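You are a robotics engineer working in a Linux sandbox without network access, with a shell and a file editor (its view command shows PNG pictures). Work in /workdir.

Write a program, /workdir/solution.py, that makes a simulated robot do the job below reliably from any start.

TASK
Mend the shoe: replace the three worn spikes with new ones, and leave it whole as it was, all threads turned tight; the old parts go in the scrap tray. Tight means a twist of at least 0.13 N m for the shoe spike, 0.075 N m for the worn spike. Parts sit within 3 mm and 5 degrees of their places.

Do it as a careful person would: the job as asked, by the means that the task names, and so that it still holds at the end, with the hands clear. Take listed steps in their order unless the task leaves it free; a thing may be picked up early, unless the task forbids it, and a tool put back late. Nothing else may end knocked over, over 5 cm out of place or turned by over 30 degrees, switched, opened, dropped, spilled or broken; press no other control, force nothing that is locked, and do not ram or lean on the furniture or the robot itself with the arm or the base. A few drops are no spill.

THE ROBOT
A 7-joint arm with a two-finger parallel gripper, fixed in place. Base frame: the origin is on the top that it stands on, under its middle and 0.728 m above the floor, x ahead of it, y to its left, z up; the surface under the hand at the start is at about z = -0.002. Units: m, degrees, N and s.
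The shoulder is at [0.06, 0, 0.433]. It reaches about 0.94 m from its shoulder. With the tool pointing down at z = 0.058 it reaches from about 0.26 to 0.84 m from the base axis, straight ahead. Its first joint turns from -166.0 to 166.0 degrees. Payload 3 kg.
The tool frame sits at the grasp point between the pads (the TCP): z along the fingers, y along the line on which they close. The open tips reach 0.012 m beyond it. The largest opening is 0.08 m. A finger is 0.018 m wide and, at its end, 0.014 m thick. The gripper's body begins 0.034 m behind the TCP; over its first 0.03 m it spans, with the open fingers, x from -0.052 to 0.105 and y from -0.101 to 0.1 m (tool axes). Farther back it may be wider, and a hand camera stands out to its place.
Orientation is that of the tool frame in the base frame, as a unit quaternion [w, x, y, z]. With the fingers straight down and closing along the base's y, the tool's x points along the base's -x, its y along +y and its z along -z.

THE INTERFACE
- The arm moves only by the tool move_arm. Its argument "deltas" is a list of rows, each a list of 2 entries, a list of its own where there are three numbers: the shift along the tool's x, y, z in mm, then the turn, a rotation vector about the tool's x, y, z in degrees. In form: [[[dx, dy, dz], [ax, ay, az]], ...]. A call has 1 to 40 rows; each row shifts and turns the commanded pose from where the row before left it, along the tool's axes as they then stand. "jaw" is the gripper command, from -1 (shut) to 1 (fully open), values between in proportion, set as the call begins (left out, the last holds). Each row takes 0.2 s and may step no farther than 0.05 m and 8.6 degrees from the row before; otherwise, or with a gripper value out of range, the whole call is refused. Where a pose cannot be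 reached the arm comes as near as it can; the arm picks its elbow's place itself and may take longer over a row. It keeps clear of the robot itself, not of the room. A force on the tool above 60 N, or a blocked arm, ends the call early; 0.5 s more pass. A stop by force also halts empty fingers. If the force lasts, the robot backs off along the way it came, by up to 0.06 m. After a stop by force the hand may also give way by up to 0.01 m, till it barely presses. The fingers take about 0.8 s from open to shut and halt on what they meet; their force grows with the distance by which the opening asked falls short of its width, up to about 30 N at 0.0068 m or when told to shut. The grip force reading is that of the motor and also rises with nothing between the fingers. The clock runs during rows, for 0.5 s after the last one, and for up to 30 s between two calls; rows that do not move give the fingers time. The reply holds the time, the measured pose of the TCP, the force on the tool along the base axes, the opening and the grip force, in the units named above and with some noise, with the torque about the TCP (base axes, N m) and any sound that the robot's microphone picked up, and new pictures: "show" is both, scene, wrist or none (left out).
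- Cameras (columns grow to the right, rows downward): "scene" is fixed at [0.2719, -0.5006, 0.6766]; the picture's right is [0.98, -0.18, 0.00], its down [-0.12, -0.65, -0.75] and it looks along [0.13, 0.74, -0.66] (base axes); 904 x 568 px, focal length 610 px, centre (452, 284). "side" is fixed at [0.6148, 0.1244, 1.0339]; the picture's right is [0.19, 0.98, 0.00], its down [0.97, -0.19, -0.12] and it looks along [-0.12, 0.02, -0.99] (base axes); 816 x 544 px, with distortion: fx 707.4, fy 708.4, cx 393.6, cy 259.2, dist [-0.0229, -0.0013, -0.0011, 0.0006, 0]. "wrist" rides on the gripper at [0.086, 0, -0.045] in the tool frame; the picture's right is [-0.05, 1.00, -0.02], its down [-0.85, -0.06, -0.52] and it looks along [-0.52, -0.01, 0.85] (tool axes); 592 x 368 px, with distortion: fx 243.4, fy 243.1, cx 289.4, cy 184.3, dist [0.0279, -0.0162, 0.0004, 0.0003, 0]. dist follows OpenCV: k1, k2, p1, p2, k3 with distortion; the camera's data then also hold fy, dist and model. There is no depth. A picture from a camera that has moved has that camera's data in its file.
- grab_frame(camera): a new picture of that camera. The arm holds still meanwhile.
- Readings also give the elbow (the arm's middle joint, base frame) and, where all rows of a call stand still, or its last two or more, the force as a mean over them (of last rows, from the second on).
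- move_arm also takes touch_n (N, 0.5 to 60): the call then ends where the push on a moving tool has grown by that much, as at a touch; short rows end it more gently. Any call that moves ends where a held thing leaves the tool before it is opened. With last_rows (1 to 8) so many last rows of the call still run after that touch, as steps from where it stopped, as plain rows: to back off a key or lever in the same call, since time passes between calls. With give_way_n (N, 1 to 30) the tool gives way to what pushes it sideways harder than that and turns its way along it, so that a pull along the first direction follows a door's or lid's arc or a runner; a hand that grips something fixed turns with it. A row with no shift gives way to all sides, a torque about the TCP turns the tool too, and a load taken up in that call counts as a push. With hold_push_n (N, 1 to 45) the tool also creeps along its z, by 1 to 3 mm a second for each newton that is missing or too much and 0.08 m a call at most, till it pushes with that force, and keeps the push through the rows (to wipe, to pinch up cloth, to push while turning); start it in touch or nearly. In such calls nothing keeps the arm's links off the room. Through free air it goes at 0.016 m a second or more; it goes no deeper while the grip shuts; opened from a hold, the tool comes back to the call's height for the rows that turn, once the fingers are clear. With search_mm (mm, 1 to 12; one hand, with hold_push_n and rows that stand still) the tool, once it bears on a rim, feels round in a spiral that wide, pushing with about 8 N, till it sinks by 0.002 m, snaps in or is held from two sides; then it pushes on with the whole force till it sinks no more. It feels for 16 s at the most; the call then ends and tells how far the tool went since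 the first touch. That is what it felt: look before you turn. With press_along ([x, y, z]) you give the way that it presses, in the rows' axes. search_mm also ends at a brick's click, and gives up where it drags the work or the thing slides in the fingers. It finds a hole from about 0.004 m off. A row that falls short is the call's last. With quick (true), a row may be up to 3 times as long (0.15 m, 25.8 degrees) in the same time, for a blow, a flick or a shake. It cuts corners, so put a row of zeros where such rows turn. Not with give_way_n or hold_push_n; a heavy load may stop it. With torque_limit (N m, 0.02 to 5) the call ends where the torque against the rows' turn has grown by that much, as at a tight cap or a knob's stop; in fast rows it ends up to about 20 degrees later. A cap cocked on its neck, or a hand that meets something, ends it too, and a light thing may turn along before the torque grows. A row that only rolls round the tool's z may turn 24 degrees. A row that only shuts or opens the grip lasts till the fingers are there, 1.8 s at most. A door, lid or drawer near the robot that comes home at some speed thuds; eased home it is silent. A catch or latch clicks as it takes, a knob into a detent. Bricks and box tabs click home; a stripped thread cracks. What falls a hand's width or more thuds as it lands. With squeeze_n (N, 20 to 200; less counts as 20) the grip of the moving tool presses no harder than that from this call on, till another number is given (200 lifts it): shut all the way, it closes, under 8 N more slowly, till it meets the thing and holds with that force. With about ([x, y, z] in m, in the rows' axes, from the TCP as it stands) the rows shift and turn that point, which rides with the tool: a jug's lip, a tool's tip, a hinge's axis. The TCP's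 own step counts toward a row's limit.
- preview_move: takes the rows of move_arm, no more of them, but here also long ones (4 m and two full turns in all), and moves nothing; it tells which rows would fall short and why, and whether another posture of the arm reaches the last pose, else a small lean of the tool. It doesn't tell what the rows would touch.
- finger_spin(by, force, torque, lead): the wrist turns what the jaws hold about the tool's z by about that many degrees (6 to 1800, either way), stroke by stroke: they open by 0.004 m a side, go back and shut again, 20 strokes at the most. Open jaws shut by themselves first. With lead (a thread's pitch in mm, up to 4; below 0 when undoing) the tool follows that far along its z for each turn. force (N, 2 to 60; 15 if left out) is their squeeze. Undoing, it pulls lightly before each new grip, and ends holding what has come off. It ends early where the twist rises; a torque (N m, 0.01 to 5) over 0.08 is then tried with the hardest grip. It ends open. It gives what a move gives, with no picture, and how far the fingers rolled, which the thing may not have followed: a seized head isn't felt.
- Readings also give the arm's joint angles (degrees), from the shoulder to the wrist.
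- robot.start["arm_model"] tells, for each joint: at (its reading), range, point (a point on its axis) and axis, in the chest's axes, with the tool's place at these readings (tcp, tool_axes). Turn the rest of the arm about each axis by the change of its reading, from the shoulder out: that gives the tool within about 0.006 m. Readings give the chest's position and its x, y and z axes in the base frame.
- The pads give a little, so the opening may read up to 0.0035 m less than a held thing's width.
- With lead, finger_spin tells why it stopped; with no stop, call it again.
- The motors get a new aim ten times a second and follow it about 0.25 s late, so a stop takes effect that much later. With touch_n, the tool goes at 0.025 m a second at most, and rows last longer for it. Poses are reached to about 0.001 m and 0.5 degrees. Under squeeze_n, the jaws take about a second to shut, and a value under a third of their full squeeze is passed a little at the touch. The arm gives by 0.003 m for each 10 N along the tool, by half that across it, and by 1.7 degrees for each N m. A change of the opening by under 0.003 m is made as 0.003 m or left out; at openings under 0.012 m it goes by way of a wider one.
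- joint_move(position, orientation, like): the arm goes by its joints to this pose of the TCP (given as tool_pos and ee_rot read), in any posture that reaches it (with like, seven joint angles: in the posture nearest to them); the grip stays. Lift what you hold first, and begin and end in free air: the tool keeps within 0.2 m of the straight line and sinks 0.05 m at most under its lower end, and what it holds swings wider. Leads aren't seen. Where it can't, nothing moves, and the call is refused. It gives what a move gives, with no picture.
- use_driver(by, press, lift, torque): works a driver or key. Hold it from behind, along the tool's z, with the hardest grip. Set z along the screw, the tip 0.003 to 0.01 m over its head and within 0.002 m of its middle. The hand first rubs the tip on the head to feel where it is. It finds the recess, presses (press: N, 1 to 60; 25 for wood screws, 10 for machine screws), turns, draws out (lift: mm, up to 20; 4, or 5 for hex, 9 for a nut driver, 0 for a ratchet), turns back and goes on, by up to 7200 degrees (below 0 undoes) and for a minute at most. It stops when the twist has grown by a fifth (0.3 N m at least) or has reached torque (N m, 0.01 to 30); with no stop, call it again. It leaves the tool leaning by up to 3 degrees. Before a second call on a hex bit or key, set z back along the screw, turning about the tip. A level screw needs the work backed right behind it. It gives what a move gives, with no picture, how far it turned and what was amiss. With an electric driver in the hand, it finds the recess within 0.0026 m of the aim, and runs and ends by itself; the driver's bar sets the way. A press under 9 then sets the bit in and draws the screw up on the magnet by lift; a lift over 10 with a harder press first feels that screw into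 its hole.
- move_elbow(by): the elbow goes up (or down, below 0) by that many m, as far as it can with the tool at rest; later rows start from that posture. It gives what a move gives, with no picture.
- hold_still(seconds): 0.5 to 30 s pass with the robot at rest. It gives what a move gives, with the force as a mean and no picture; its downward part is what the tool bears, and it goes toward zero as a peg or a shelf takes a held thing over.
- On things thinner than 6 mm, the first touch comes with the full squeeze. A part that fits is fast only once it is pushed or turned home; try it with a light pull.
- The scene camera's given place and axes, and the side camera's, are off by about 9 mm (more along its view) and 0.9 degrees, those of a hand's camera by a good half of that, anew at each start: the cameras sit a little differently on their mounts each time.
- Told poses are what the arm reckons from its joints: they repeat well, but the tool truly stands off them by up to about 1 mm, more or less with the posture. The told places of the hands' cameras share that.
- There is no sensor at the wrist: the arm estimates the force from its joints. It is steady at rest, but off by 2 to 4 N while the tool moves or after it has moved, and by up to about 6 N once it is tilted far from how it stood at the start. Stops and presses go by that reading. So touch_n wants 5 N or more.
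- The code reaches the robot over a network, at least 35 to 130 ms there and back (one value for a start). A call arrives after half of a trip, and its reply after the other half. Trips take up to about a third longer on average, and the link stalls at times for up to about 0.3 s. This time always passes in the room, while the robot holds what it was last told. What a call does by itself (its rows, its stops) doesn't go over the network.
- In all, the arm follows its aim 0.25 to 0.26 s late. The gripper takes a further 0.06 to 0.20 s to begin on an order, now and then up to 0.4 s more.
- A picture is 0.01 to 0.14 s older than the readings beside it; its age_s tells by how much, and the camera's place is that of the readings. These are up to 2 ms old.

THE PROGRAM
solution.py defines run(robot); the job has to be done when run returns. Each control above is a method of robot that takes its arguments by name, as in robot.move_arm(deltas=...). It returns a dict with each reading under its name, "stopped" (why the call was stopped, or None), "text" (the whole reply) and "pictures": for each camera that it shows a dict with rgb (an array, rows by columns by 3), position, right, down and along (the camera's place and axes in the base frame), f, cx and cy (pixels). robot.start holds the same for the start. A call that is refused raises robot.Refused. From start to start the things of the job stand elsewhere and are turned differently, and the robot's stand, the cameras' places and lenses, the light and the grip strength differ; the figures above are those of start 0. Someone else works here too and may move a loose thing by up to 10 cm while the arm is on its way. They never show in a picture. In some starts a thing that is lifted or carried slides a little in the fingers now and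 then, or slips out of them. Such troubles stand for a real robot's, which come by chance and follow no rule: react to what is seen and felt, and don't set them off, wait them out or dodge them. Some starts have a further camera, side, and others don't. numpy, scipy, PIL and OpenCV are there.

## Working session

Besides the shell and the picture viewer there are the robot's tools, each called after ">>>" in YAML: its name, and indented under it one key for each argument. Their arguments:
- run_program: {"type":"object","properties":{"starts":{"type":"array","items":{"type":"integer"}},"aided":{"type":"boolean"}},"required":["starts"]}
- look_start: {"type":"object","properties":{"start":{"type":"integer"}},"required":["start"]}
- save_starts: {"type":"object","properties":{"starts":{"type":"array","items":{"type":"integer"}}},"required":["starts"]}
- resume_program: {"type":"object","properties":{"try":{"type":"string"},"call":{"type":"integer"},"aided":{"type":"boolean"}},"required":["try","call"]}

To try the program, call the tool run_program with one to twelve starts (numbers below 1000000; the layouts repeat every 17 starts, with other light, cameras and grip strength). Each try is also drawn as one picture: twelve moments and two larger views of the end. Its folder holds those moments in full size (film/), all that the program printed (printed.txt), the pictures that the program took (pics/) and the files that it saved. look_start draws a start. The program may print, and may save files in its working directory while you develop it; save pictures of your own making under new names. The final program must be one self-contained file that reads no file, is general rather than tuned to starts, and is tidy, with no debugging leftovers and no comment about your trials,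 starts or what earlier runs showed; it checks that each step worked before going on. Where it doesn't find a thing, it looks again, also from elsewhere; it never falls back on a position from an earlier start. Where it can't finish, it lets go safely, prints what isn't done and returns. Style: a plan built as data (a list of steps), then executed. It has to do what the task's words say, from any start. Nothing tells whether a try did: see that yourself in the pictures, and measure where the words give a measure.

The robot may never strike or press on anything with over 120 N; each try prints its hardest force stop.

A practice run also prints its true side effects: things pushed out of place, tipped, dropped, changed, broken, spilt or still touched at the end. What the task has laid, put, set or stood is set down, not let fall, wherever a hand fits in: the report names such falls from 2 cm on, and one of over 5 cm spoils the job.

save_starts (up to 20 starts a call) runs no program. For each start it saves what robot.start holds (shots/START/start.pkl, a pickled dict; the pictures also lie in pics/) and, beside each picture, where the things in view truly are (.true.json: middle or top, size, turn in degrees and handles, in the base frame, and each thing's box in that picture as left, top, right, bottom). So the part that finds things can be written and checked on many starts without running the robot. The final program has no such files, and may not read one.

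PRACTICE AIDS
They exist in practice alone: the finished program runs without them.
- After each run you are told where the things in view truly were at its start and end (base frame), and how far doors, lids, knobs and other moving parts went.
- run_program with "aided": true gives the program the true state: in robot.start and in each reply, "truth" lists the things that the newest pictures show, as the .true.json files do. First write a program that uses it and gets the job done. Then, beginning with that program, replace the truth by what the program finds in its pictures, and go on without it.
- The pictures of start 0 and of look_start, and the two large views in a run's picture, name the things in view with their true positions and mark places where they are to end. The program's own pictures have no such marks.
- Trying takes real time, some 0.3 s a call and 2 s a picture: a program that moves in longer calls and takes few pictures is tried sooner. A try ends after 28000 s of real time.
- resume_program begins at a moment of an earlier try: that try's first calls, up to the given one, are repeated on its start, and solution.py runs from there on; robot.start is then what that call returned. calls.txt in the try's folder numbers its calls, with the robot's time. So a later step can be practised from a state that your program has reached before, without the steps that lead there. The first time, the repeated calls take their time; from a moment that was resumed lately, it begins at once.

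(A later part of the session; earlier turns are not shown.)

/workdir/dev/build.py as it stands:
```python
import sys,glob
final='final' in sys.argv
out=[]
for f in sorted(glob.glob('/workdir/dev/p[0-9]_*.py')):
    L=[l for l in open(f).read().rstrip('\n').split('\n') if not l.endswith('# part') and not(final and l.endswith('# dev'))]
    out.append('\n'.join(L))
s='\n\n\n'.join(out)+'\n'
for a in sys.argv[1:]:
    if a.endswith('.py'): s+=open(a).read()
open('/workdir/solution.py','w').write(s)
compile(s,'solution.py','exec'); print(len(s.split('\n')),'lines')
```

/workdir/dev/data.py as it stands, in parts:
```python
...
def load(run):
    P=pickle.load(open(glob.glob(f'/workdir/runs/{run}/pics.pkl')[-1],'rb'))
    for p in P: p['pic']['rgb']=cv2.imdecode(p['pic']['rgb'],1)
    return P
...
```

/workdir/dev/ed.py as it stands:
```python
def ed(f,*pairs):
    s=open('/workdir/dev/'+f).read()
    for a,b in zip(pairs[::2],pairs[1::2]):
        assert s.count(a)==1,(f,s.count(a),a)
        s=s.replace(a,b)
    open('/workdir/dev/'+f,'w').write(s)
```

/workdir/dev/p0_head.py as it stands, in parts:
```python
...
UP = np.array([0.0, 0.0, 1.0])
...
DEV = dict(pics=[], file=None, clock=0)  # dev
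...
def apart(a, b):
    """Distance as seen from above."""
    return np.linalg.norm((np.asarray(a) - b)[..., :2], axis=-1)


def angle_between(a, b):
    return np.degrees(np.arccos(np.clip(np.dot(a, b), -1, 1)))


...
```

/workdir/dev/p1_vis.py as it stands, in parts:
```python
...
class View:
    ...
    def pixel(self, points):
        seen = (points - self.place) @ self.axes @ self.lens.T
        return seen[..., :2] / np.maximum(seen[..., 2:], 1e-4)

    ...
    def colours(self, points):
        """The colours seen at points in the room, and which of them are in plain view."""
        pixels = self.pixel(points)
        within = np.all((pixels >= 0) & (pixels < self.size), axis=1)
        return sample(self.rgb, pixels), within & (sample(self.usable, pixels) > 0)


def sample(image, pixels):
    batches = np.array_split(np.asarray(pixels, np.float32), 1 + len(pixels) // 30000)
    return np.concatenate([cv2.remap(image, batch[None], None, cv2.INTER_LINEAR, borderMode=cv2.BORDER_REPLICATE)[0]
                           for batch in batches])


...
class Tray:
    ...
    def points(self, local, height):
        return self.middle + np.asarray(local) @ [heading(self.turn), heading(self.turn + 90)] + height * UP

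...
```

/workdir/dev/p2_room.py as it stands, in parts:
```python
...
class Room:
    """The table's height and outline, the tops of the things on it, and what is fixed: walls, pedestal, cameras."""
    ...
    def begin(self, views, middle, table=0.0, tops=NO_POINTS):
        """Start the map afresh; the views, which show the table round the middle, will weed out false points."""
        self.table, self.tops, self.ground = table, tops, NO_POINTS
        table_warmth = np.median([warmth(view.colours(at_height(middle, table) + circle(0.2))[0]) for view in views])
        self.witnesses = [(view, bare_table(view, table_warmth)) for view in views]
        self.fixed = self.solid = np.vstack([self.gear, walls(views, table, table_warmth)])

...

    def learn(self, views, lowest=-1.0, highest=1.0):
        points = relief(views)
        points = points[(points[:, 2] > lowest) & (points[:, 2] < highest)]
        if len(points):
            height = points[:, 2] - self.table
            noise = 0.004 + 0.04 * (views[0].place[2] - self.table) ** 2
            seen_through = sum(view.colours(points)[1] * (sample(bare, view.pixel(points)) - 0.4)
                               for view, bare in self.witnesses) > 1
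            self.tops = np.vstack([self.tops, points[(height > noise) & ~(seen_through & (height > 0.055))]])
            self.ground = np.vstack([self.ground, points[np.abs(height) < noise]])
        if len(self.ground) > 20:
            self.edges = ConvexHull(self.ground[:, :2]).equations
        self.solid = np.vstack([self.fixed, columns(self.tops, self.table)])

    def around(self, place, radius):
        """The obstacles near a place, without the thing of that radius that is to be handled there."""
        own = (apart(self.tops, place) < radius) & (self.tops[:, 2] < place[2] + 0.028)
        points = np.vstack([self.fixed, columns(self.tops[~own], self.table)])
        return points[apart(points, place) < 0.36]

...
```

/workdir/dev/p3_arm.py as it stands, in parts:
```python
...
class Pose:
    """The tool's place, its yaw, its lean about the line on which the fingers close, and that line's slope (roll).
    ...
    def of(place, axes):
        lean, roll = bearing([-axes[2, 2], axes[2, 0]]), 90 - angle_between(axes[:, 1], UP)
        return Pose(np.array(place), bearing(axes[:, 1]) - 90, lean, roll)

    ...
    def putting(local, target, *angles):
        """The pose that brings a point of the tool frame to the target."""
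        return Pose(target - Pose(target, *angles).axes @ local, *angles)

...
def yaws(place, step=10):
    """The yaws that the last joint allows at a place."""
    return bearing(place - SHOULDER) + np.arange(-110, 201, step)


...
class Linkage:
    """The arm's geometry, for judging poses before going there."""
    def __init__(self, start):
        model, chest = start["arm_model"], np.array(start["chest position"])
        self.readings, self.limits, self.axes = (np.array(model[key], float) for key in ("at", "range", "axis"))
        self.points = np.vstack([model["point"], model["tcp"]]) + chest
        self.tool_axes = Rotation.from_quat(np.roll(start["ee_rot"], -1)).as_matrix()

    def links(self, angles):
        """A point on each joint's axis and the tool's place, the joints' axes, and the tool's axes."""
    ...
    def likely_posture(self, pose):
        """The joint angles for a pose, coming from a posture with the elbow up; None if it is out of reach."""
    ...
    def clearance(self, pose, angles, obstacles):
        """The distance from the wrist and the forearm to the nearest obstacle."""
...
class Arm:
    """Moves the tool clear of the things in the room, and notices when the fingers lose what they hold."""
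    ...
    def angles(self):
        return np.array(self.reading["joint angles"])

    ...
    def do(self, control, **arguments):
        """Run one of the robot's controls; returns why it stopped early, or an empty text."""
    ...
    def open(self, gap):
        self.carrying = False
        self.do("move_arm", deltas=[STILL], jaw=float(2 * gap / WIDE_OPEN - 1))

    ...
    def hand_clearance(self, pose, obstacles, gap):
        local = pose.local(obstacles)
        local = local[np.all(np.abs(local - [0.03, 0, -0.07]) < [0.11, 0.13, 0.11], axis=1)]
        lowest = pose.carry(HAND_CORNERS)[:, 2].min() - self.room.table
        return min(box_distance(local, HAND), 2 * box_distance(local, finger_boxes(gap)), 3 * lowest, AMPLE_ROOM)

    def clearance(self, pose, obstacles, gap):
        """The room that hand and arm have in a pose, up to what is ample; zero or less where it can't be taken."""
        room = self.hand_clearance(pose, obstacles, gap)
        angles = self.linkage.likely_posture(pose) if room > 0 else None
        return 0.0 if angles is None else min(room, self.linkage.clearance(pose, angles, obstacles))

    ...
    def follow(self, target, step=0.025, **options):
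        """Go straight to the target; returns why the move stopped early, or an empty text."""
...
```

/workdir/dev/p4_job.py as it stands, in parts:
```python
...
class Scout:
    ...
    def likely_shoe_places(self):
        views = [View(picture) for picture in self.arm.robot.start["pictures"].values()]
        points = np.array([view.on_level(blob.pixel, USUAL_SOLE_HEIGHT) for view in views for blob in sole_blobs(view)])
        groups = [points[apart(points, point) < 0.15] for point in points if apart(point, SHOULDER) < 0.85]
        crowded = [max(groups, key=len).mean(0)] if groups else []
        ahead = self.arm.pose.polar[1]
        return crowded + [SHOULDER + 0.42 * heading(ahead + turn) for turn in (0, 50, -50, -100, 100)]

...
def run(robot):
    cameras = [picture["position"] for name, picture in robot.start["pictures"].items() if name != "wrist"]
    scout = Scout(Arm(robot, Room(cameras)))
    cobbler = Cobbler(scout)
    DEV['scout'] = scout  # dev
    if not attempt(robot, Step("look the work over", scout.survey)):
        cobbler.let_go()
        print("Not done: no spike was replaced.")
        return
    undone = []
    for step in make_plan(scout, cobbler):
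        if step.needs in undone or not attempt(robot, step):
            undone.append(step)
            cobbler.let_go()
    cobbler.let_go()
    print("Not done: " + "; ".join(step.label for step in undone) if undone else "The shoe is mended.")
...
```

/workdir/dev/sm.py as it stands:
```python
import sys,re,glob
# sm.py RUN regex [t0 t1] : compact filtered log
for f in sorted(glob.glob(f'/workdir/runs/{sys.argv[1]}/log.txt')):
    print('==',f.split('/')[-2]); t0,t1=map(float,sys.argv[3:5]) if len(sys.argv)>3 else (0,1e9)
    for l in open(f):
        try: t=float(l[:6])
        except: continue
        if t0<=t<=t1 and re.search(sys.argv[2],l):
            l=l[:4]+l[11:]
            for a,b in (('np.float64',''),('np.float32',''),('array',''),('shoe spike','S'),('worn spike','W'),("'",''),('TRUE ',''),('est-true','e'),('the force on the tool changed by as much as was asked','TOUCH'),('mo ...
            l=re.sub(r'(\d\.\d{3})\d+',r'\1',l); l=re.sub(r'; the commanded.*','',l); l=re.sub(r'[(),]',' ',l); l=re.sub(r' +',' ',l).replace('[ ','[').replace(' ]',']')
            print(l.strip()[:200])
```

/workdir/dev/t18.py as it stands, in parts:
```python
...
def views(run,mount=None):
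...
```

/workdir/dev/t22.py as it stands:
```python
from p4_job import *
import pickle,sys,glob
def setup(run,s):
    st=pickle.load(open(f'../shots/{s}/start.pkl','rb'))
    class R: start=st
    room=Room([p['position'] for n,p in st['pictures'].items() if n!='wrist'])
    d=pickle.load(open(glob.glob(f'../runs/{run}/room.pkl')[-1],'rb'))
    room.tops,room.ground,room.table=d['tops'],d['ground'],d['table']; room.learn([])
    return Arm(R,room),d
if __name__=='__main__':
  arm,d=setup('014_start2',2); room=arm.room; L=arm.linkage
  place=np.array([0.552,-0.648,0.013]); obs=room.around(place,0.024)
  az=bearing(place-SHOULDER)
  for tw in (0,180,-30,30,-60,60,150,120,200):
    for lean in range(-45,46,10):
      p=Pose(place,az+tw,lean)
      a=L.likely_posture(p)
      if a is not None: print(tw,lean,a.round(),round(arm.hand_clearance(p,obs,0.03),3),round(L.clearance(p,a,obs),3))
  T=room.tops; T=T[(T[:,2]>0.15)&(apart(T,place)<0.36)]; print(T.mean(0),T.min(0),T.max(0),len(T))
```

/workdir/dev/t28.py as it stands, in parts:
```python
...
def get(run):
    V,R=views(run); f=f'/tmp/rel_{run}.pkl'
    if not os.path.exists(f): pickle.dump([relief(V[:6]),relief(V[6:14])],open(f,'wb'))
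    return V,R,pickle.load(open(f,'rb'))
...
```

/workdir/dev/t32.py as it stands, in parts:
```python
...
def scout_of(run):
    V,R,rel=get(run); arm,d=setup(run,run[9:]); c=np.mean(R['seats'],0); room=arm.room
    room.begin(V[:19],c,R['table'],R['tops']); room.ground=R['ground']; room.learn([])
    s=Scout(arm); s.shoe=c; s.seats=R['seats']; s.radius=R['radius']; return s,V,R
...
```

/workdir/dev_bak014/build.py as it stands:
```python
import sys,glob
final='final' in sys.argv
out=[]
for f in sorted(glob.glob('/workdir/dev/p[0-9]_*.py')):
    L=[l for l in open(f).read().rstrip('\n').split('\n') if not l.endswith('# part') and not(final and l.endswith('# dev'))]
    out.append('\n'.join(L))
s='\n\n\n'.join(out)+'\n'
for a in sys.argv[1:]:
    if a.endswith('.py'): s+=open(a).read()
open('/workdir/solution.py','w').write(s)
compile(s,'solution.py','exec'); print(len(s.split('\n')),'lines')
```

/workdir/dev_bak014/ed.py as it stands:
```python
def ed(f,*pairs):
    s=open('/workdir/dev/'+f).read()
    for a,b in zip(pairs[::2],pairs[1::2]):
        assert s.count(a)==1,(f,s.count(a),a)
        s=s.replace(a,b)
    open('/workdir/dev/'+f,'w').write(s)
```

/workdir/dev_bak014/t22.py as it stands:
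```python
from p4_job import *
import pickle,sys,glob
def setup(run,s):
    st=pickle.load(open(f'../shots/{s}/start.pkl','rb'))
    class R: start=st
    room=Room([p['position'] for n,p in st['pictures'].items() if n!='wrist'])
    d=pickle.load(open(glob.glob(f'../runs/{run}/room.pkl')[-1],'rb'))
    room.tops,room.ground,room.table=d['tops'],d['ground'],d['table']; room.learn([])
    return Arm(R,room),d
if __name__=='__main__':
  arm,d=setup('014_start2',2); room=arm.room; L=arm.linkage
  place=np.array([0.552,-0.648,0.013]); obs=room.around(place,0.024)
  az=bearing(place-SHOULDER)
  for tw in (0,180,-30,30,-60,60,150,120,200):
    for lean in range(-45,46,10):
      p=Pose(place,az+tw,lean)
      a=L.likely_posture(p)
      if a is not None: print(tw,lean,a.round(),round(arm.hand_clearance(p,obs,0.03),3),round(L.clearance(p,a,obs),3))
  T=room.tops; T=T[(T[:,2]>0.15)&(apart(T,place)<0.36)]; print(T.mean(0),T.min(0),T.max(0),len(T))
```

```bash
cd /workdir/dev; python sm.py 018_start9 'go_over' | cut -c1-160; grep -n -i "refus\|joint_move" ../runs/018_start6/calls.txt | tail -4 | cut -c1-300; awk '{print}' ../runs/018_start6/calls.txt | grep -n " 83[5-8]" | head -5 | cut -c1-200
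cat > t35.py <<'E'
from t32 import *
for run,seat in (('018_start15',[0.265,0.269]),('018_start15',[0.38,0.26]),('018_start15',[0.466,0.228]),('018_start9',[0.356,0.495])):
    s,V,R=scout_of(run); room=s.room; arm=s.arm
    seat=min(R['seats'],key=lambda p:apart(p[:2],seat)); obs=room.around(seat,0.06)
    hi=obs[obs[:,2]>seat[2]+0.02]; T=room.tops; T=T[(T[:,2]>seat[2]+0.02)&(apart(T,seat)<0.36)]
    print(run,seat,len(hi),len(T),T[:12].round(3).tolist(),[ (n,p['position']) for n,p in arm.robot.start['pictures'].items()])
    for y in yaws(seat,60):
        p=Pose.putting(0.009*UP,seat,y); a=arm.linkage.likely_posture(p)
        print(round(arm.hand_clearance(p,obs,0.03),3),None if a is None else round(arm.linkage.clearance(p,a,obs),3),end=' | ')
    print()
E
python t35.py
```

```text
== 018_start9
184 go_over 10 19 [11. 15. 7. 0. 0. 0. 0. 0. 0. 4. 12. 18. 16. 10. 9. 9. 11. 16. 22. 15. 7. 0. 0. 0. 0. 0. 0. 4. 12. 13. 4. 6.]
359 go_over 10 19 [11. 15. 7. 0. 0. 0. 0. 0. 0. 4. 12. 18. 16. 10. 9. 9. 11. 16. 22. 15. 7. 0. 0. 0. 0. 0. 0. 4. 12. 13. 4. 6.]
379 go_over 10 19 [11. 15. 7. 0. 0. 0. 0. 0. 0. 4. 12. 18. 16. 10. 9. 9. 11. 16. 22. 15. 7. 0. 0. 0. 0. 0. 0. 4. 12. 13. 4. 6.]
453 go_over 1 4 [25. 25. 25. 25. 25. 10. 0. 0. 0. 0. 15. 25. 25. 25. 18. 2. 0. 0. 7. 23. 25. 25. 25. 10. 0. 0. 0. 0. 15. 25. 25. 25.]
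710 go_over 1 4 [25. 25. 25. 25. 25. 10. 0. 0. 0. 0. 15. 25. 25. 25. 18. 2. 0. 0. 7. 23. 25. 25. 25. 10. 0. 0. 0. 0. 15. 25. 25. 25.]
794 go_over 4 13 [0. 3. 17. 25. 25. 25. 25. 25. 25. 25. 25. 25. 25. 25. 17. 3. 0. 0. 0. 3. 17. 25. 25. 25. 11. 0. 0. 0. 11. 25. 25. 25.]
1056 go_over 4 13 [0. 3. 17. 25. 25. 25. 25. 25. 25. 25. 25. 25. 25. 25. 17. 3. 0. 0. 0. 3. 17. 25. 25. 25. 11. 0. 0. 0. 11. 25. 25. 25.]
1074 go_over 4 13 [0. 3. 17. 25. 25. 25. 25. 25. 25. 25. 25. 25. 25. 25. 17. 3. 0. 0. 0. 3. 17. 25. 25. 25. 11. 0. 0. 0. 11. 25. 25. 25.]
1147 go_over 10 22 [25. 25. 25. 25. 25. 25. 25. 25. 25. 25. 25. 25. 25. 25. 25. 25. 25. 25. 25. 25. 25. 25. 25. 25. 25. 25. 25. 25. 25. 25. 25. 25.]
1172 go_over 10 22 [25. 25. 25. 25. 25. 25. 25. 25. 25. 25. 25. 25. 25. 25. 25. 25. 25. 25. 25. 25. 25. 25. 25. 25. 25. 25. 25. 25. 25. 25. 25. 25.]
1193 go_over 10 22 [25. 25. 25. 25. 25. 25. 25. 25. 25. 25. 25. 25. 25. 25. 25. 25. 25. 25. 25. 25. 25. 25. 25. 25. 25. 25. 25. 25. 25. 25. 25. 25.]
1213 go_over 2 11 [25. 25. 25. 25. 25. 25. 25. 25. 25. 25. 25. 25. 17. 15. 17. 15. 18. 25. 25. 25. 25. 21. 9. 11. 10. 24. 25. 25. 25. 25. 17. 15.]
380:380 764.8 s joint_move
384:384 775.2 s joint_move
404:404 809.1 s joint_move
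437:437 869.2 s joint_move
416:416 835.7 s move_arm
417:417 837.1 s move_arm
418:418 838.0 s move_arm
419:419 838.2 s grab_frame
018_start15 [0.2653 0.2687 0.1324] 50 21 [[0.239, 0.313, 0.362], [0.24, 0.313, 0.362], [0.244, 0.313, 0.362], [0.244, 0.314, 0.362], [0.245, 0.313, 0.362], [0.245, 0.314, 0.362], [0.246, 0.314, 0.362], [0.246, 0.313, 0.362], [0.246, 0.314, 0.362], [0.247, 0.313, 0.362], [0.247, 0.314, 0.362], [0.247, 0.314, 0.362]] [('scene', array([ 0.3704, -0.5433,  0.6352])), ('wrist', array([0.2162, 0.3299, 0.3801])), ('side', array([0.477 , 0.0146, 1.0045]))]
0.0 -0.001 | 0.0 -0.001 | 0.0 -0.001 | 0.0 -0.001 | 0.0 -0.001 | 0.0 -0.001 | 
018_start15 [0.3804 0.2601 0.1319] 59 21 [[0.239, 0.313, 0.362], [0.24, 0.313, 0.362], [0.244, 0.313, 0.362], [0.244, 0.314, 0.362], [0.245, 0.313, 0.362], [0.245, 0.314, 0.362], [0.246, 0.314, 0.362], [0.246, 0.313, 0.362], [0.246, 0.314, 0.362], [0.247, 0.313, 0.362], [0.247, 0.314, 0.362], [0.247, 0.314, 0.362]] [('scene', array([ 0.3704, -0.5433,  0.6352])), ('wrist', array([0.2162, 0.3299, 0.3801])), ('side', array([0.477 , 0.0146, 1.0045]))]
0.025 0.003 | 0.025 0.003 | 0.025 0.003 | 0.025 0.003 | 0.025 0.003 | 0.025 0.003 | 
018_start15 [0.4666 0.2279 0.1329] 59 21 [[0.239, 0.313, 0.362], [0.24, 0.313, 0.362], [0.244, 0.313, 0.362], [0.244, 0.314, 0.362], [0.245, 0.313, 0.362], [0.245, 0.314, 0.362], [0.246, 0.314, 0.362], [0.246, 0.313, 0.362], [0.246, 0.314, 0.362], [0.247, 0.313, 0.362], [0.247, 0.314, 0.362], [0.247, 0.314, 0.362]] [('scene', array([ 0.3704, -0.5433,  0.6352])), ('wrist', array([0.2162, 0.3299, 0.3801])), ('side', array([0.477 , 0.0146, 1.0045]))]
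0.025 0.07 | 0.025 0.07 | 0.025 0.07 | 0.025 0.07 | 0.025 0.07 | 0.025 0.07 | 
018_start9 [0.356  0.4951 0.142 ] 10 9 [[0.396, 0.406, 0.195], [0.395, 0.406, 0.195], [0.394, 0.405, 0.195], [0.394, 0.404, 0.195], [0.393, 0.404, 0.195], [0.392, 0.403, 0.195], [0.393, 0.402, 0.2], [0.392, 0.401, 0.2], [0.391, 0.404, 0.2]] [('scene', array([1.036 , 0.4772, 0.8119])), ('wrist', array([0.4548, 0.0456, 0.4281])), ('side', array([0.1578, 0.0489, 1.045 ]))]
0.025 0.948 | 0.0 0.948 | 0.025 0.948 | 0.007 0.948 | 0.0 0.948 | 0.025 0.948 | 
```

```bash
cd /workdir/dev; cat > t36.py <<'E'
from t32 import *
from scipy.sparse.csgraph import connected_components
ALL=[d.split('/')[-2] for d in sorted(glob.glob('../runs/01[3478]_*/room.pkl'))]
for run in ALL[int(sys.argv[1])::2]:
    V,R=views(run); c=np.mean(R['seats'],0); room=Room([]); room.begin(V[:19],c,R['table'])
    T=R['tops']; ds=np.min([apart(T,s) for s in R['seats']],0)
    ped=(T[:,0]<0.17)&(np.abs(T[:,1])<0.24)
    P=T[((T[:,2]>c[2]+0.015)|((T[:,2]>0.055)&(ds>0.09)))&~ped]
    if not len(P): continue
    things={t['name']:t for v in V for t in (v.truth or []) if 'spike' not in t['name'] or 'block' in t['name']}
    n,lab=connected_components(cKDTree(P).sparse_distance_matrix(cKDTree(P),0.03))
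    for k in range(n):
        Q=P[lab==k]; m=Q.mean(0)
        def frac(X):
            sh=np.array([v.colours(X)[1] for v,b in room.witnesses]); br=np.array([sample(b,v.pixel(X)) for v,b in room.witnesses])
            return int(100*(sh*br).sum()/max(sh.sum(),1)), sh.sum(0).mean()
        near=min(things.values(),key=lambda t:apart(np.array(t.get('centre',t.get('top'))),m))
        d=apart(np.array(near.get('centre',near.get('top'))),m)
        below=((apart(T,m)<0.04)&(T[:,2]<Q[:,2].min())).sum()
        print(run[1:3],run[9:].rjust(2),str(len(Q)).rjust(4),m.round(2),'top %.2f'%Q[:,2].max(),'dshoe %.2f'%np.min([apart(m,s) for s in R['seats']]),'nv %d'%frac(Q)[1],[frac(Q*[1,1,f])[0] for f in (1,.75,.5,.25)],'below',below,near['name'] if d<0.08 else '-')
E
(python t36.py 0 > /tmp/a.txt & python t36.py 1 > /tmp/b.txt; wait); cat /tmp/a.txt /tmp/b.txt | sort -k3 -n | sed 's/  */ /g'
```

```text
17 15 1 [0.46 0.56 0.11] top 0.11 dshoe 0.30 nv 11 [18, 58, 57, 53] below 0 -
18 16 4 [0.3 0.03 0.13] top 0.13 dshoe 0.11 nv 16 [42, 42, 58, 82] below 491 spike block
13 4 7 [0.39 0.14 0.14] top 0.14 dshoe 0.24 nv 10 [80, 100, 100, 100] below 70 -
14 2 9 [ 0.79 -0.42 0.18] top 0.18 dshoe 0.42 nv 8 [0, 0, 0, 0] below 232 -
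18 9 9 [0.39 0.4 0.2 ] top 0.20 dshoe 0.06 nv 18 [44, 54, 38, 7] below 2697 -
13 7 12 [0.59 0.19 0.15] top 0.15 dshoe 0.36 nv 8 [12, 36, 35, 40] below 0 -
17 3 12 [0.11 0.71 0.1 ] top 0.10 dshoe 0.48 nv 2 [0, 0, 0, 0] below 267 -
18 3 12 [0.31 0.36 0.37] top 0.37 dshoe 0.08 nv 6 [50, 70, 77, 82] below 4 -
14 7 20 [0.73 0.32 0.09] top 0.10 dshoe 0.45 nv 8 [0, 0, 0, 0] below 175 -
18 15 21 [0.24 0.31 0.36] top 0.36 dshoe 0.05 nv 8 [37, 54, 59, 79] below 41 -
18 44 22 [0.17 0.12 0.14] top 0.14 dshoe 0.20 nv 14 [21, 24, 43, 58] below 1071 -
14 7 31 [0.54 0.26 0.13] top 0.13 dshoe 0.28 nv 15 [31, 46, 61, 70] below 0 -
17 3 31 [0.38 0.45 0.26] top 0.26 dshoe 0.16 nv 10 [0, 0, 4, 0] below 1717 stored wine bottle
18 2 31 [ 0.78 -0.39 0.09] top 0.09 dshoe 0.42 nv 10 [0, 0, 0, 0] below 28 -
14 6 33 [0.6 0.09 0.2 ] top 0.21 dshoe 0.44 nv 5 [0, 0, 0, 0] below 0 -
13 7 42 [0.54 0.24 0.13] top 0.13 dshoe 0.29 nv 15 [35, 46, 60, 68] below 0 -
17 3 73 [0.42 0.47 0.19] top 0.20 dshoe 0.17 nv 12 [0, 0, 0, 0] below 0 stored wine bottle
17 3 77 [-0.07 0.57 0.15] top 0.15 dshoe 0.50 nv 0 [0, 0, 0, 0] below 387 lid
17 3 89 [-0.08 0.59 0.08] top 0.10 dshoe 0.52 nv 1 [0, 0, 0, 0] below 280 lid
14 2 97 [ 0.49 -0.44 0.12] top 0.13 dshoe 0.12 nv 18 [0, 0, 0, 0] below 829 toilet cleaner bottle
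17 3 99 [0.38 0.45 0.32] top 0.32 dshoe 0.16 nv 9 [6, 2, 0, 0] below 1882 stored wine bottle
17 3 114 [0.19 0.72 0.1 ] top 0.10 dshoe 0.45 nv 3 [0, 0, 0, 0] below 685 -
13 2 127 [ 0.78 -0.37 0.09] top 0.09 dshoe 0.42 nv 8 [0, 0, 0, 0] below 71 -
14 2 185 [ 0.5 -0.49 0.13] top 0.14 dshoe 0.12 nv 16 [0, 5, 4, 5] below 650 toilet cleaner bottle
14 2 636 [ 0.52 -0.45 0.25] top 0.25 dshoe 0.15 nv 11 [0, 0, 0, 0] below 885 toilet cleaner bottle
14 2 648 [ 0.5 -0.49 0.06] top 0.07 dshoe 0.13 nv 17 [2, 3, 3, 4] below 1 toilet cleaner bottle
17 3 670 [0.46 0.75 0.1 ] top 0.11 dshoe 0.44 nv 4 [0, 0, 0, 0] below 100 -
17 3 676 [0.36 0.45 0.16] top 0.21 dshoe 0.16 nv 13 [0, 0, 1, 0] below 1973 stored wine bottle
17 3 1064 [0.36 0.46 0.06] top 0.11 dshoe 0.17 nv 17 [1, 0, 0, 0] below 1183 stored wine bottle
18 44 7033 [0.52 0.29 0.08] top 0.10 dshoe 0.14 nv 17 [0, 0, 0, 0] below 336 succulent
```

```bash
cd /workdir/dev; cat > /tmp/e.py <<'E'
from ed import ed
ed('p2_room.py','''            seen_through = sum(view.colours(points)[1] * (sample(bare, view.pixel(points)) - 0.4)
                               for view, bare in self.witnesses) > 1
            self.tops = np.vstack([self.tops, points[(height > noise) & ~(seen_through & (height > 0.055))]])
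''','''            through = [self.seen_through(points - share * height[:, None] * UP) for share in (0.0, 0.25, 0.5)]
            false = (height > 0.055) & (through[0] > 0.07) & (np.mean(through, 0) > 0.17)
            self.tops = np.vstack([self.tops, points[(height > noise) & ~false]])
''','''    def learn(self, views''','''    def seen_through(self, points):
        """For each point, the share of the first views that show the bare table in its place."""
        shown = np.array([view.colours(points)[1] for view, _ in self.witnesses])
        bare = np.array([sample(bare, view.pixel(points)) for view, bare in self.witnesses])
        return (shown * bare).sum(0) / (shown.sum(0) + 2)

    def learn(self, views''')
ed('t36.py',"        print(run[1:3]","        th=[room.seen_through(Q*[1,1,f]) for f in (1,.75,.5)]; keep=~((th[0]>0.07)&(np.mean(th,0)>0.17))\n        print(run[1:3],run[9:],len(Q),'kept',keep.sum(),near['name'] if d<0.08 else '-',frac(Q)[0],end='; '); continue\n        print(run[1:3]")
E
PYTHONPATH=. python /tmp/e.py; (python t36.py 0 > /tmp/a.txt & python t36.py 1 > /tmp/b.txt; wait); cat /tmp/a.txt /tmp/b.txt
cat > /workdir/solution.py <<'E'
import numpy as np
def run(robot):
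    r=robot.start; print(r['tool_pos'],r['ee_rot'],r['joint angles'])
    def jm(p,like):
        try:
            q=robot.joint_move(position=list(p),orientation=list(r['ee_rot']),**({'like':like} if like else {})); print('OK',q['tool_pos'],q['joint angles']); return True
        except robot.Refused as e: print('REF',e)
    p=np.array(r['tool_pos'])
    like=[70,-8,0,170,0,18,-10]
    for dz in (0,0.05,0.1,0.17,0.25):
        if jm(p+[0,0,dz],like): return
    for i in range(3):
        q=robot.move_arm(deltas=[[[0,0,-25],[0,0,0]]]*3); print(q['tool_pos'],q['joint angles'])
        if jm(q['tool_pos'],like): return
E
```

```text
13 4 7 kept 0 - 80; 13 7 42 kept 0 - 35; 13 7 12 kept 0 - 12; 14 2 9 kept 9 - 0; 14 2 636 kept 636 toilet cleaner bottle 0; 14 2 97 kept 97 toilet cleaner bottle 0; 14 2 648 kept 648 toilet cleaner bottle 2; 14 2 185 kept 185 toilet cleaner bottle 0; 14 7 31 kept 0 - 31; 14 7 20 kept 20 - 0; 17 3 676 kept 676 stored wine bottle 0; 17 3 31 kept 31 stored wine bottle 0; 17 3 73 kept 73 stored wine bottle 0; 17 3 99 kept 99 stored wine bottle 6; 17 3 1064 kept 1053 stored wine bottle 1; 17 3 670 kept 670 - 0; 17 3 114 kept 114 - 0; 17 3 89 kept 89 lid 0; 17 3 77 kept 77 lid 0; 17 3 12 kept 12 - 0; 18 16 4 kept 0 spike block 42; 18 3 12 kept 0 - 50; bash:  6098 Killed                     python t36.py 0 > /tmp/a.txt
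```

>>> resume_program:
  try: "018_start6"
  call: 417
  aided: true

```text
start 6: the program ran to its end; ended at 841 s after 11 calls; force stops 0; side effects: spike is still touched; picture: runs/019_start6/film.png
truly, at the start (base frame, m): shoe spike middle [0.199, 0.34, 0.141], turned -131.0 degrees; shoe spike middle [0.209, 0.396, 0.141], turned -131.0 degrees; shoe spike middle [0.073, 0.351, 0.0], turned -63.0 degrees; shoe spike middle [0.244, 0.433, 0.141], turned -131.0 degrees; shoe spike middle [0.034, 0.323, 0.0], turned -144.0 degrees; shoe spike middle [0.179, 0.266, 0.0], turned -146.0 degrees; shoe spike middle [0.369, 0.497, 0.141], turned -131.0 degrees; worn spike middle [0.331, 0.529, 0.141], turned -131.0 degrees; worn spike middle [0.253, 0.357, 0.141], turned -131.0 degrees; worn spike middle [0.285, 0.398, 0.141], turned -131.0 degrees; spike scrap top [0.414, 0.636, -0.004], turned -140.0 degrees
truly, at the end (base frame, m): shoe spike middle [0.199, 0.34, 0.141], turned -131.0 degrees; shoe spike middle [0.209, 0.396, 0.141], turned -131.0 degrees; shoe spike middle [0.285, 0.398, 0.141], turned 50.0 degrees; shoe spike middle [0.244, 0.433, 0.141], turned -131.0 degrees; shoe spike middle [0.253, 0.357, 0.141], turned 127.0 degrees; shoe spike middle [0.173, 0.319, 0.23], turned -145.0 degrees; shoe spike middle [0.369, 0.497, 0.141], turned -131.0 degrees; worn spike middle [0.44, 0.652, 0.004], turned -158.0 degrees; worn spike middle [0.415, 0.637, 0.004], turned 25.0 degrees; worn spike middle [0.4, 0.663, 0.004], turned -63.0 degrees; spike scrap top [0.414, 0.636, -0.004], turned -140.0 degrees; spike block middle [0.13, 0.182, 0.0], turned 19.0 degrees
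[0.1736, 0.321, 0.2035] [0.001, -0.646, 0.763, 0.001] [33.0, 22.3, 45.6, 136.8, 148.1, -30.9, -156.0]
REF it found no way there; nothing moved
REF it found no way there; nothing moved
REF it found no way there; nothing moved
REF it found no way there; nothing moved
REF it found no way there; nothing moved
[0.1733, 0.3207, 0.2353] [39.6, 15.3, 35.7, 135.2, 163.7, -33.1, -172.4]
REF it found no way there; nothing moved
[0.1725, 0.3196, 0.2383] [39.4, 14.4, 36.0, 135.7, 164.0, -32.9, -172.5]
REF it found no way there; nothing moved
[0.173, 0.3189, 0.2412] [38.0, 13.5, 37.0, 136.2, 164.9, -32.5, -173.7]
REF it found no way there; nothing moved
```

```bash
cd /workdir/dev; cat > x_jm.py <<'E'
def run(robot):
    r=robot.start; L=Linkage(r); print(L.limits.tolist())
    a=np.array(r['joint angles']); b=np.array([63,27,0,118,0,35,-110.])
    for q in np.linspace(a,b,9):
        P,_,A=L.links(q); print(P[7].round(2),round(angle_between(A[:,2],-UP)))
    for n in (2,4,8):
      try:
        for q in np.linspace(a,b,n+1)[1:]:
            P,_,A=L.links(q)
            r=robot.joint_move(position=P[7].tolist(),orientation=np.roll(Rotation.from_matrix(A).as_quat(),1).tolist(),like=q.tolist()); print(n,'OK',r['tool_pos'],r['joint angles'],r['finger_gap'])
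        return
      except robot.Refused as e: print(n,'REF',e); a=np.array(r['joint angles'])
E
python build.py x_jm.py
```

```text
1571 lines
```

>>> resume_program:
  try: "018_start6"
  call: 417
  aided: true

```text
start 6: the program ran to its end; ended at 837 s after 3 calls; force stops 0; side effects: spike is still touched; picture: runs/020_start6/film.png
truly, at the start (base frame, m): shoe spike middle [0.199, 0.34, 0.141], turned -131.0 degrees; shoe spike middle [0.209, 0.396, 0.141], turned -131.0 degrees; shoe spike middle [0.073, 0.351, 0.0], turned -63.0 degrees; shoe spike middle [0.244, 0.433, 0.141], turned -131.0 degrees; shoe spike middle [0.034, 0.323, 0.0], turned -144.0 degrees; shoe spike middle [0.179, 0.266, 0.0], turned -146.0 degrees; shoe spike middle [0.369, 0.497, 0.141], turned -131.0 degrees; worn spike middle [0.331, 0.529, 0.141], turned -131.0 degrees; worn spike middle [0.253, 0.357, 0.141], turned -131.0 degrees; worn spike middle [0.285, 0.398, 0.141], turned -131.0 degrees; spike scrap top [0.414, 0.636, -0.004], turned -140.0 degrees
truly, at the end (base frame, m): shoe spike middle [0.199, 0.34, 0.141], turned -131.0 degrees; shoe spike middle [0.209, 0.396, 0.141], turned -131.0 degrees; shoe spike middle [0.285, 0.398, 0.141], turned 50.0 degrees; shoe spike middle [0.244, 0.433, 0.141], turned -131.0 degrees; shoe spike middle [0.253, 0.357, 0.141], turned 127.0 degrees; shoe spike middle [0.174, 0.321, 0.193], turned -145.0 degrees; shoe spike middle [0.369, 0.497, 0.141], turned -131.0 degrees; worn spike middle [0.44, 0.652, 0.004], turned -158.0 degrees; worn spike middle [0.415, 0.637, 0.004], turned 25.0 degrees; worn spike middle [0.4, 0.663, 0.004], turned -63.0 degrees; spike scrap top [0.414, 0.636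, -0.004], turned -140.0 degrees; spike block middle [0.13, 0.182, 0.0], turned 19.0 degrees; scrap tray middle [0.414, 0.636, 0.004], turned -140.0 degrees
[[-164.0, 164.0], [-99.0, 99.0], [-164.0, 164.0], [6.0, 174.0], [-164.0, 164.0], [-33.0, 179.0], [-209.0, 119.0]]
[0.17 0.32 0.2 ] 0
[0.23 0.38 0.2 ] 12
[0.28 0.43 0.2 ] 22
[0.3  0.49 0.21] 29
[0.31 0.53 0.22] 31
[0.31 0.56 0.22] 29
[0.3  0.56 0.22] 23
[0.31 0.55 0.21] 13
[0.33 0.53 0.2 ] 0
2 REF it found no way there; nothing moved
4 REF it found no way there; nothing moved
8 REF it found no way there; nothing moved
```

```bash
cd /workdir/dev; cat > x_jm.py <<'E'
def run(robot):
    DEV['file']=open('log.txt','w')
    arm=Arm(robot,Room([])); L=arm.linkage
    b=np.array([63,27,0,118,0,35,-110.]); P,_,A=L.links(b)
    for i in range(8):
        q=arm.angles+[0,0,0,0,0,7,0]; p,_,a=L.links(q); arm.follow(Pose.of(p[7],a)); print(arm.angles,end=' ')
        try:
            r=robot.joint_move(position=P[7].tolist(),orientation=np.roll(Rotation.from_matrix(A).as_quat(),1).tolist(),like=b.tolist()); print('OK',r['tool_pos'],r['joint angles'],r['finger_gap']); return
        except robot.Refused as e: print('REF')
E
python build.py x_jm.py; python sm.py '01[345]_start13' 'refused|Refused|TROUBLE' | head -5; grep -h -B3 -m1 -i "found no way" ../runs/01[345]_start13/log.txt | cut -c1-260
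```

```text
1568 lines
== 013_start13
762 TROUBLE lay W 3 in the scrap tray the hand finds no way there
922 TROUBLE start new spike 3 in its thread the hand finds no way there
1017 TROUBLE start new spike 3 in its thread the hand finds no way there
1174 TROUBLE start new spike 3 in its thread the hand finds no way there
```

>>> resume_program:
  try: "018_start6"
  call: 417
  aided: true

```text
start 6: the program crashed; ended at 837 s after 0 calls; force stops 0; side effects: spike is still touched; picture: runs/021_start6/film.png
truly, at the start (base frame, m): shoe spike middle [0.199, 0.34, 0.141], turned -131.0 degrees; shoe spike middle [0.209, 0.396, 0.141], turned -131.0 degrees; shoe spike middle [0.073, 0.351, 0.0], turned -63.0 degrees; shoe spike middle [0.244, 0.433, 0.141], turned -131.0 degrees; shoe spike middle [0.034, 0.323, 0.0], turned -144.0 degrees; shoe spike middle [0.179, 0.266, 0.0], turned -146.0 degrees; shoe spike middle [0.369, 0.497, 0.141], turned -131.0 degrees; worn spike middle [0.331, 0.529, 0.141], turned -131.0 degrees; worn spike middle [0.253, 0.357, 0.141], turned -131.0 degrees; worn spike middle [0.285, 0.398, 0.141], turned -131.0 degrees; spike scrap top [0.414, 0.636, -0.004], turned -140.0 degrees
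truly, at the end (base frame, m): shoe spike middle [0.199, 0.34, 0.141], turned -131.0 degrees; shoe spike middle [0.209, 0.396, 0.141], turned -131.0 degrees; shoe spike middle [0.285, 0.398, 0.141], turned 50.0 degrees; shoe spike middle [0.244, 0.433, 0.141], turned -131.0 degrees; shoe spike middle [0.253, 0.357, 0.141], turned 127.0 degrees; shoe spike middle [0.174, 0.321, 0.192], turned -145.0 degrees; shoe spike middle [0.369, 0.497, 0.141], turned -131.0 degrees; worn spike middle [0.44, 0.652, 0.004], turned -158.0 degrees; worn spike middle [0.415, 0.637, 0.004], turned 25.0 degrees; worn spike middle [0.4, 0.663, 0.004], turned -63.0 degrees; spike scrap top [0.414, 0.636, -0.004], turned -140.0 degrees; spike block middle [0.13, 0.182, 0.0], turned 19.0 degrees; scrap tray middle [0.414, 0.636, 0.004], turned -140.0 degrees
Traceback (most recent call last):
  File "solution.py", line 1561, in run
    arm=Arm(robot,Room([])); L=arm.linkage
  File "solution.py", line 796, in __init__
    view = View(robot.start["pictures"]["wrist"])
                ~~~~~~~~~~~~~~~~~~~~~~~^^^^^^^^^
KeyError: 'wrist'
```

>>> resume_program:
  try: "018_start6"
  call: 419
  aided: true

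```text
start 6: the program ran to its end; ended at 848 s after 16 calls; force stops 0; side effects: spike is still touched; picture: runs/022_start6/film.png
truly, at the start (base frame, m): shoe spike middle [0.199, 0.34, 0.141], turned -131.0 degrees; shoe spike middle [0.209, 0.396, 0.141], turned -131.0 degrees; shoe spike middle [0.073, 0.351, 0.0], turned -63.0 degrees; shoe spike middle [0.244, 0.433, 0.141], turned -131.0 degrees; shoe spike middle [0.034, 0.323, 0.0], turned -144.0 degrees; shoe spike middle [0.179, 0.266, 0.0], turned -146.0 degrees; shoe spike middle [0.369, 0.497, 0.141], turned -131.0 degrees; worn spike middle [0.331, 0.529, 0.141], turned -131.0 degrees; worn spike middle [0.253, 0.357, 0.141], turned -131.0 degrees; worn spike middle [0.285, 0.398, 0.141], turned -131.0 degrees; spike scrap top [0.414, 0.636, -0.004], turned -140.0 degrees
truly, at the end (base frame, m): shoe spike middle [0.199, 0.34, 0.141], turned -131.0 degrees; shoe spike middle [0.209, 0.396, 0.141], turned -131.0 degrees; shoe spike middle [0.285, 0.398, 0.141], turned 50.0 degrees; shoe spike middle [0.244, 0.433, 0.141], turned -131.0 degrees; shoe spike middle [0.253, 0.357, 0.141], turned 127.0 degrees; shoe spike middle [0.154, 0.348, 0.171], turned -42.0 degrees; shoe spike middle [0.369, 0.497, 0.141], turned -131.0 degrees; worn spike middle [0.44, 0.652, 0.004], turned -158.0 degrees; worn spike middle [0.415, 0.637, 0.004], turned 25.0 degrees; worn spike middle [0.4, 0.663, 0.004], turned -63.0 degrees; spike scrap top [0.414, 0.636, -0.004], turned -140.0 degrees; spike block middle [0.13, 0.182, 0.0], turned 19.0 degrees; scrap tray middle [0.414, 0.636, 0.004], turned -140.0 degrees
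[  15.8   32.6   67.7  141.8  120.4  -31.3 -208.8] REF
[  14.7   34.3   69.7  142.8  116.3  -32.7 -208.6] REF
[  15.4   33.7   69.6  143.9  114.4  -32.  -209. ] REF
[  14.7   34.9   70.8  145.2  110.6  -32.6 -208.2] REF
[  15.4   34.3   70.6  146.1  108.6  -32.2 -208.6] REF
[  15.    35.2   71.4  147.   106.   -32.6 -209.1] REF
[  15.2   35.7   71.6  148.1  102.8  -33.  -208.9] REF
[  15.5   34.6   71.5  149.7  100.2  -31.6 -208.5] REF
```

```bash
cd /workdir/dev; python - <<'E'
import pickle,numpy as np
from scipy.spatial.transform import Rotation
for s in (0,2,6,15):
    st=pickle.load(open(f'../shots/{s}/start.pkl','rb')); m=st['arm_model']
    print(m['tool_axes'], Rotation.from_quat(np.roll(st['ee_rot'],-1)).as_matrix().round(3).tolist(), m['at'], st['joint angles'])
E
```

```text
[[-1.0, 0.001, 0.0001], [0.001, 1.0, 0.0004], [-0.0001, 0.0004, -1.0]] [[-1.0, 0.002, 0.0], [0.002, 1.0, 0.0], [0.0, 0.0, -1.0]] [15.42, -19.8, 1.45, 142.04, 0.61, 57.76, 16.52] [15.4, -19.8, 1.5, 142.0, 0.6, 57.8, 16.5]
[[-1.0, -0.0008, 0.0003], [-0.0008, 1.0, -0.0001], [-0.0003, -0.0001, -1.0]] [[-1.0, 0.0, 0.0], [0.0, 1.0, 0.0], [0.0, 0.0, -1.0]] [-93.87, -9.5, -0.57, 147.91, -0.17, 41.58, -94.35] [-93.9, -9.5, -0.6, 147.9, -0.2, 41.6, -94.3]
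[[-1.0, -0.001, -0.0004], [-0.001, 1.0, 0.0004], [0.0004, 0.0004, -1.0]] [[-1.0, -0.002, 0.0], [-0.002, 1.0, 0.0], [-0.0, 0.0, -1.0]] [40.31, -33.01, 1.65, 151.3, 1.02, 61.67, 41.15] [40.3, -33.0, 1.6, 151.3, 1.0, 61.7, 41.1]
[[-1.0, 0.0001, 0.0008], [0.0001, 1.0, -0.0003], [-0.0008, -0.0003, -1.0]] [[-1.0, 0.0, 0.0], [0.0, 1.0, 0.0], [0.0, 0.0, -1.0]] [52.54, -14.61, 1.75, 151.03, 0.68, 43.62, 53.74] [52.5, -14.6, 1.7, 151.0, 0.7, 43.6, 53.7]
```

```bash
cd /workdir/dev; cat > /tmp/e.py <<'E'
from ed import ed
ed('p3_arm.py','''self.tool_axes = Rotation.from_quat(np.roll(start["ee_rot"], -1)).as_matrix()''','''self.tool_axes = Rotation.from_matrix(np.transpose(model["tool_axes"])).as_matrix()''')
E
PYTHONPATH=. python /tmp/e.py; cat > x_jm.py <<'E'
def run(robot):
    DEV['file']=open('log.txt','w')
    arm=Arm(robot,Room([])); L=arm.linkage
    b=np.array([63,27,0,118,0,35,-110.])
    def jm(q):
        P,_,A=L.links(q)
        try: arm.do('joint_move',position=P[7].tolist(),orientation=np.roll(Rotation.from_matrix(A).as_quat(),1).tolist(),like=q.tolist()); print('OK',q.round(),arm.angles.round()); return True
        except robot.Refused as e: print('REF',q.round())
    for n in (2,4,8):
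        if all(jm(q) for q in np.linspace(arm.angles,b,n+1)[1:]): return
    for i in range(8):
        q=arm.angles+[0,0,0,0,0,7,0]; p,_,a=L.links(q); arm.follow(Pose.of(p[7],a)); print(arm.angles,end=' ')
        if jm(b): return
E
python build.py x_jm.py
```

```text
1572 lines
```

>>> resume_program:
  try: "018_start6"
  call: 419
  aided: true

```text
start 6: the program ran to its end; ended at 845 s after 5 calls; force stops 0; side effects: spike is still touched; picture: runs/023_start6/film.png
truly, at the start (base frame, m): shoe spike middle [0.199, 0.34, 0.141], turned -131.0 degrees; shoe spike middle [0.209, 0.396, 0.141], turned -131.0 degrees; shoe spike middle [0.073, 0.351, 0.0], turned -63.0 degrees; shoe spike middle [0.244, 0.433, 0.141], turned -131.0 degrees; shoe spike middle [0.034, 0.323, 0.0], turned -144.0 degrees; shoe spike middle [0.179, 0.266, 0.0], turned -146.0 degrees; shoe spike middle [0.369, 0.497, 0.141], turned -131.0 degrees; worn spike middle [0.331, 0.529, 0.141], turned -131.0 degrees; worn spike middle [0.253, 0.357, 0.141], turned -131.0 degrees; worn spike middle [0.285, 0.398, 0.141], turned -131.0 degrees; spike scrap top [0.414, 0.636, -0.004], turned -140.0 degrees
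truly, at the end (base frame, m): shoe spike middle [0.199, 0.34, 0.141], turned -131.0 degrees; shoe spike middle [0.209, 0.396, 0.141], turned -131.0 degrees; shoe spike middle [0.285, 0.398, 0.141], turned 50.0 degrees; shoe spike middle [0.244, 0.433, 0.141], turned -131.0 degrees; shoe spike middle [0.253, 0.357, 0.141], turned 127.0 degrees; shoe spike middle [0.329, 0.527, 0.191], turned -52.0 degrees; shoe spike middle [0.369, 0.497, 0.141], turned -131.0 degrees; worn spike middle [0.44, 0.652, 0.004], turned -158.0 degrees; worn spike middle [0.415, 0.637, 0.004], turned 25.0 degrees; worn spike middle [0.4, 0.663, 0.004], turned -63.0 degrees; spike scrap top [0.414, 0.636, -0.004], turned -140.0 degrees; scrap tray middle [0.414, 0.636, 0.004], turned -140.0 degrees; spike block middle [0.13, 0.182, 0.0], turned 19.0 degrees
REF [  48.   25.   23.  127.   74.    2. -133.]
OK [  40.   23.   34.  132.  111.  -14. -144.] [  44.   23.   30.  131.  118.  -13. -151.]
OK [  48.   25.   23.  127.   74.    2. -133.] [  47.   25.   24.  128.   72.    2. -132.]
OK [  56.   26.   11.  123.   37.   19. -122.] [  54.   26.   13.  123.   36.   18. -120.]
OK [  63.   27.    0.  118.    0.   35. -110.] [  64.   27.   -0.  118.    0.   35. -110.]
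```

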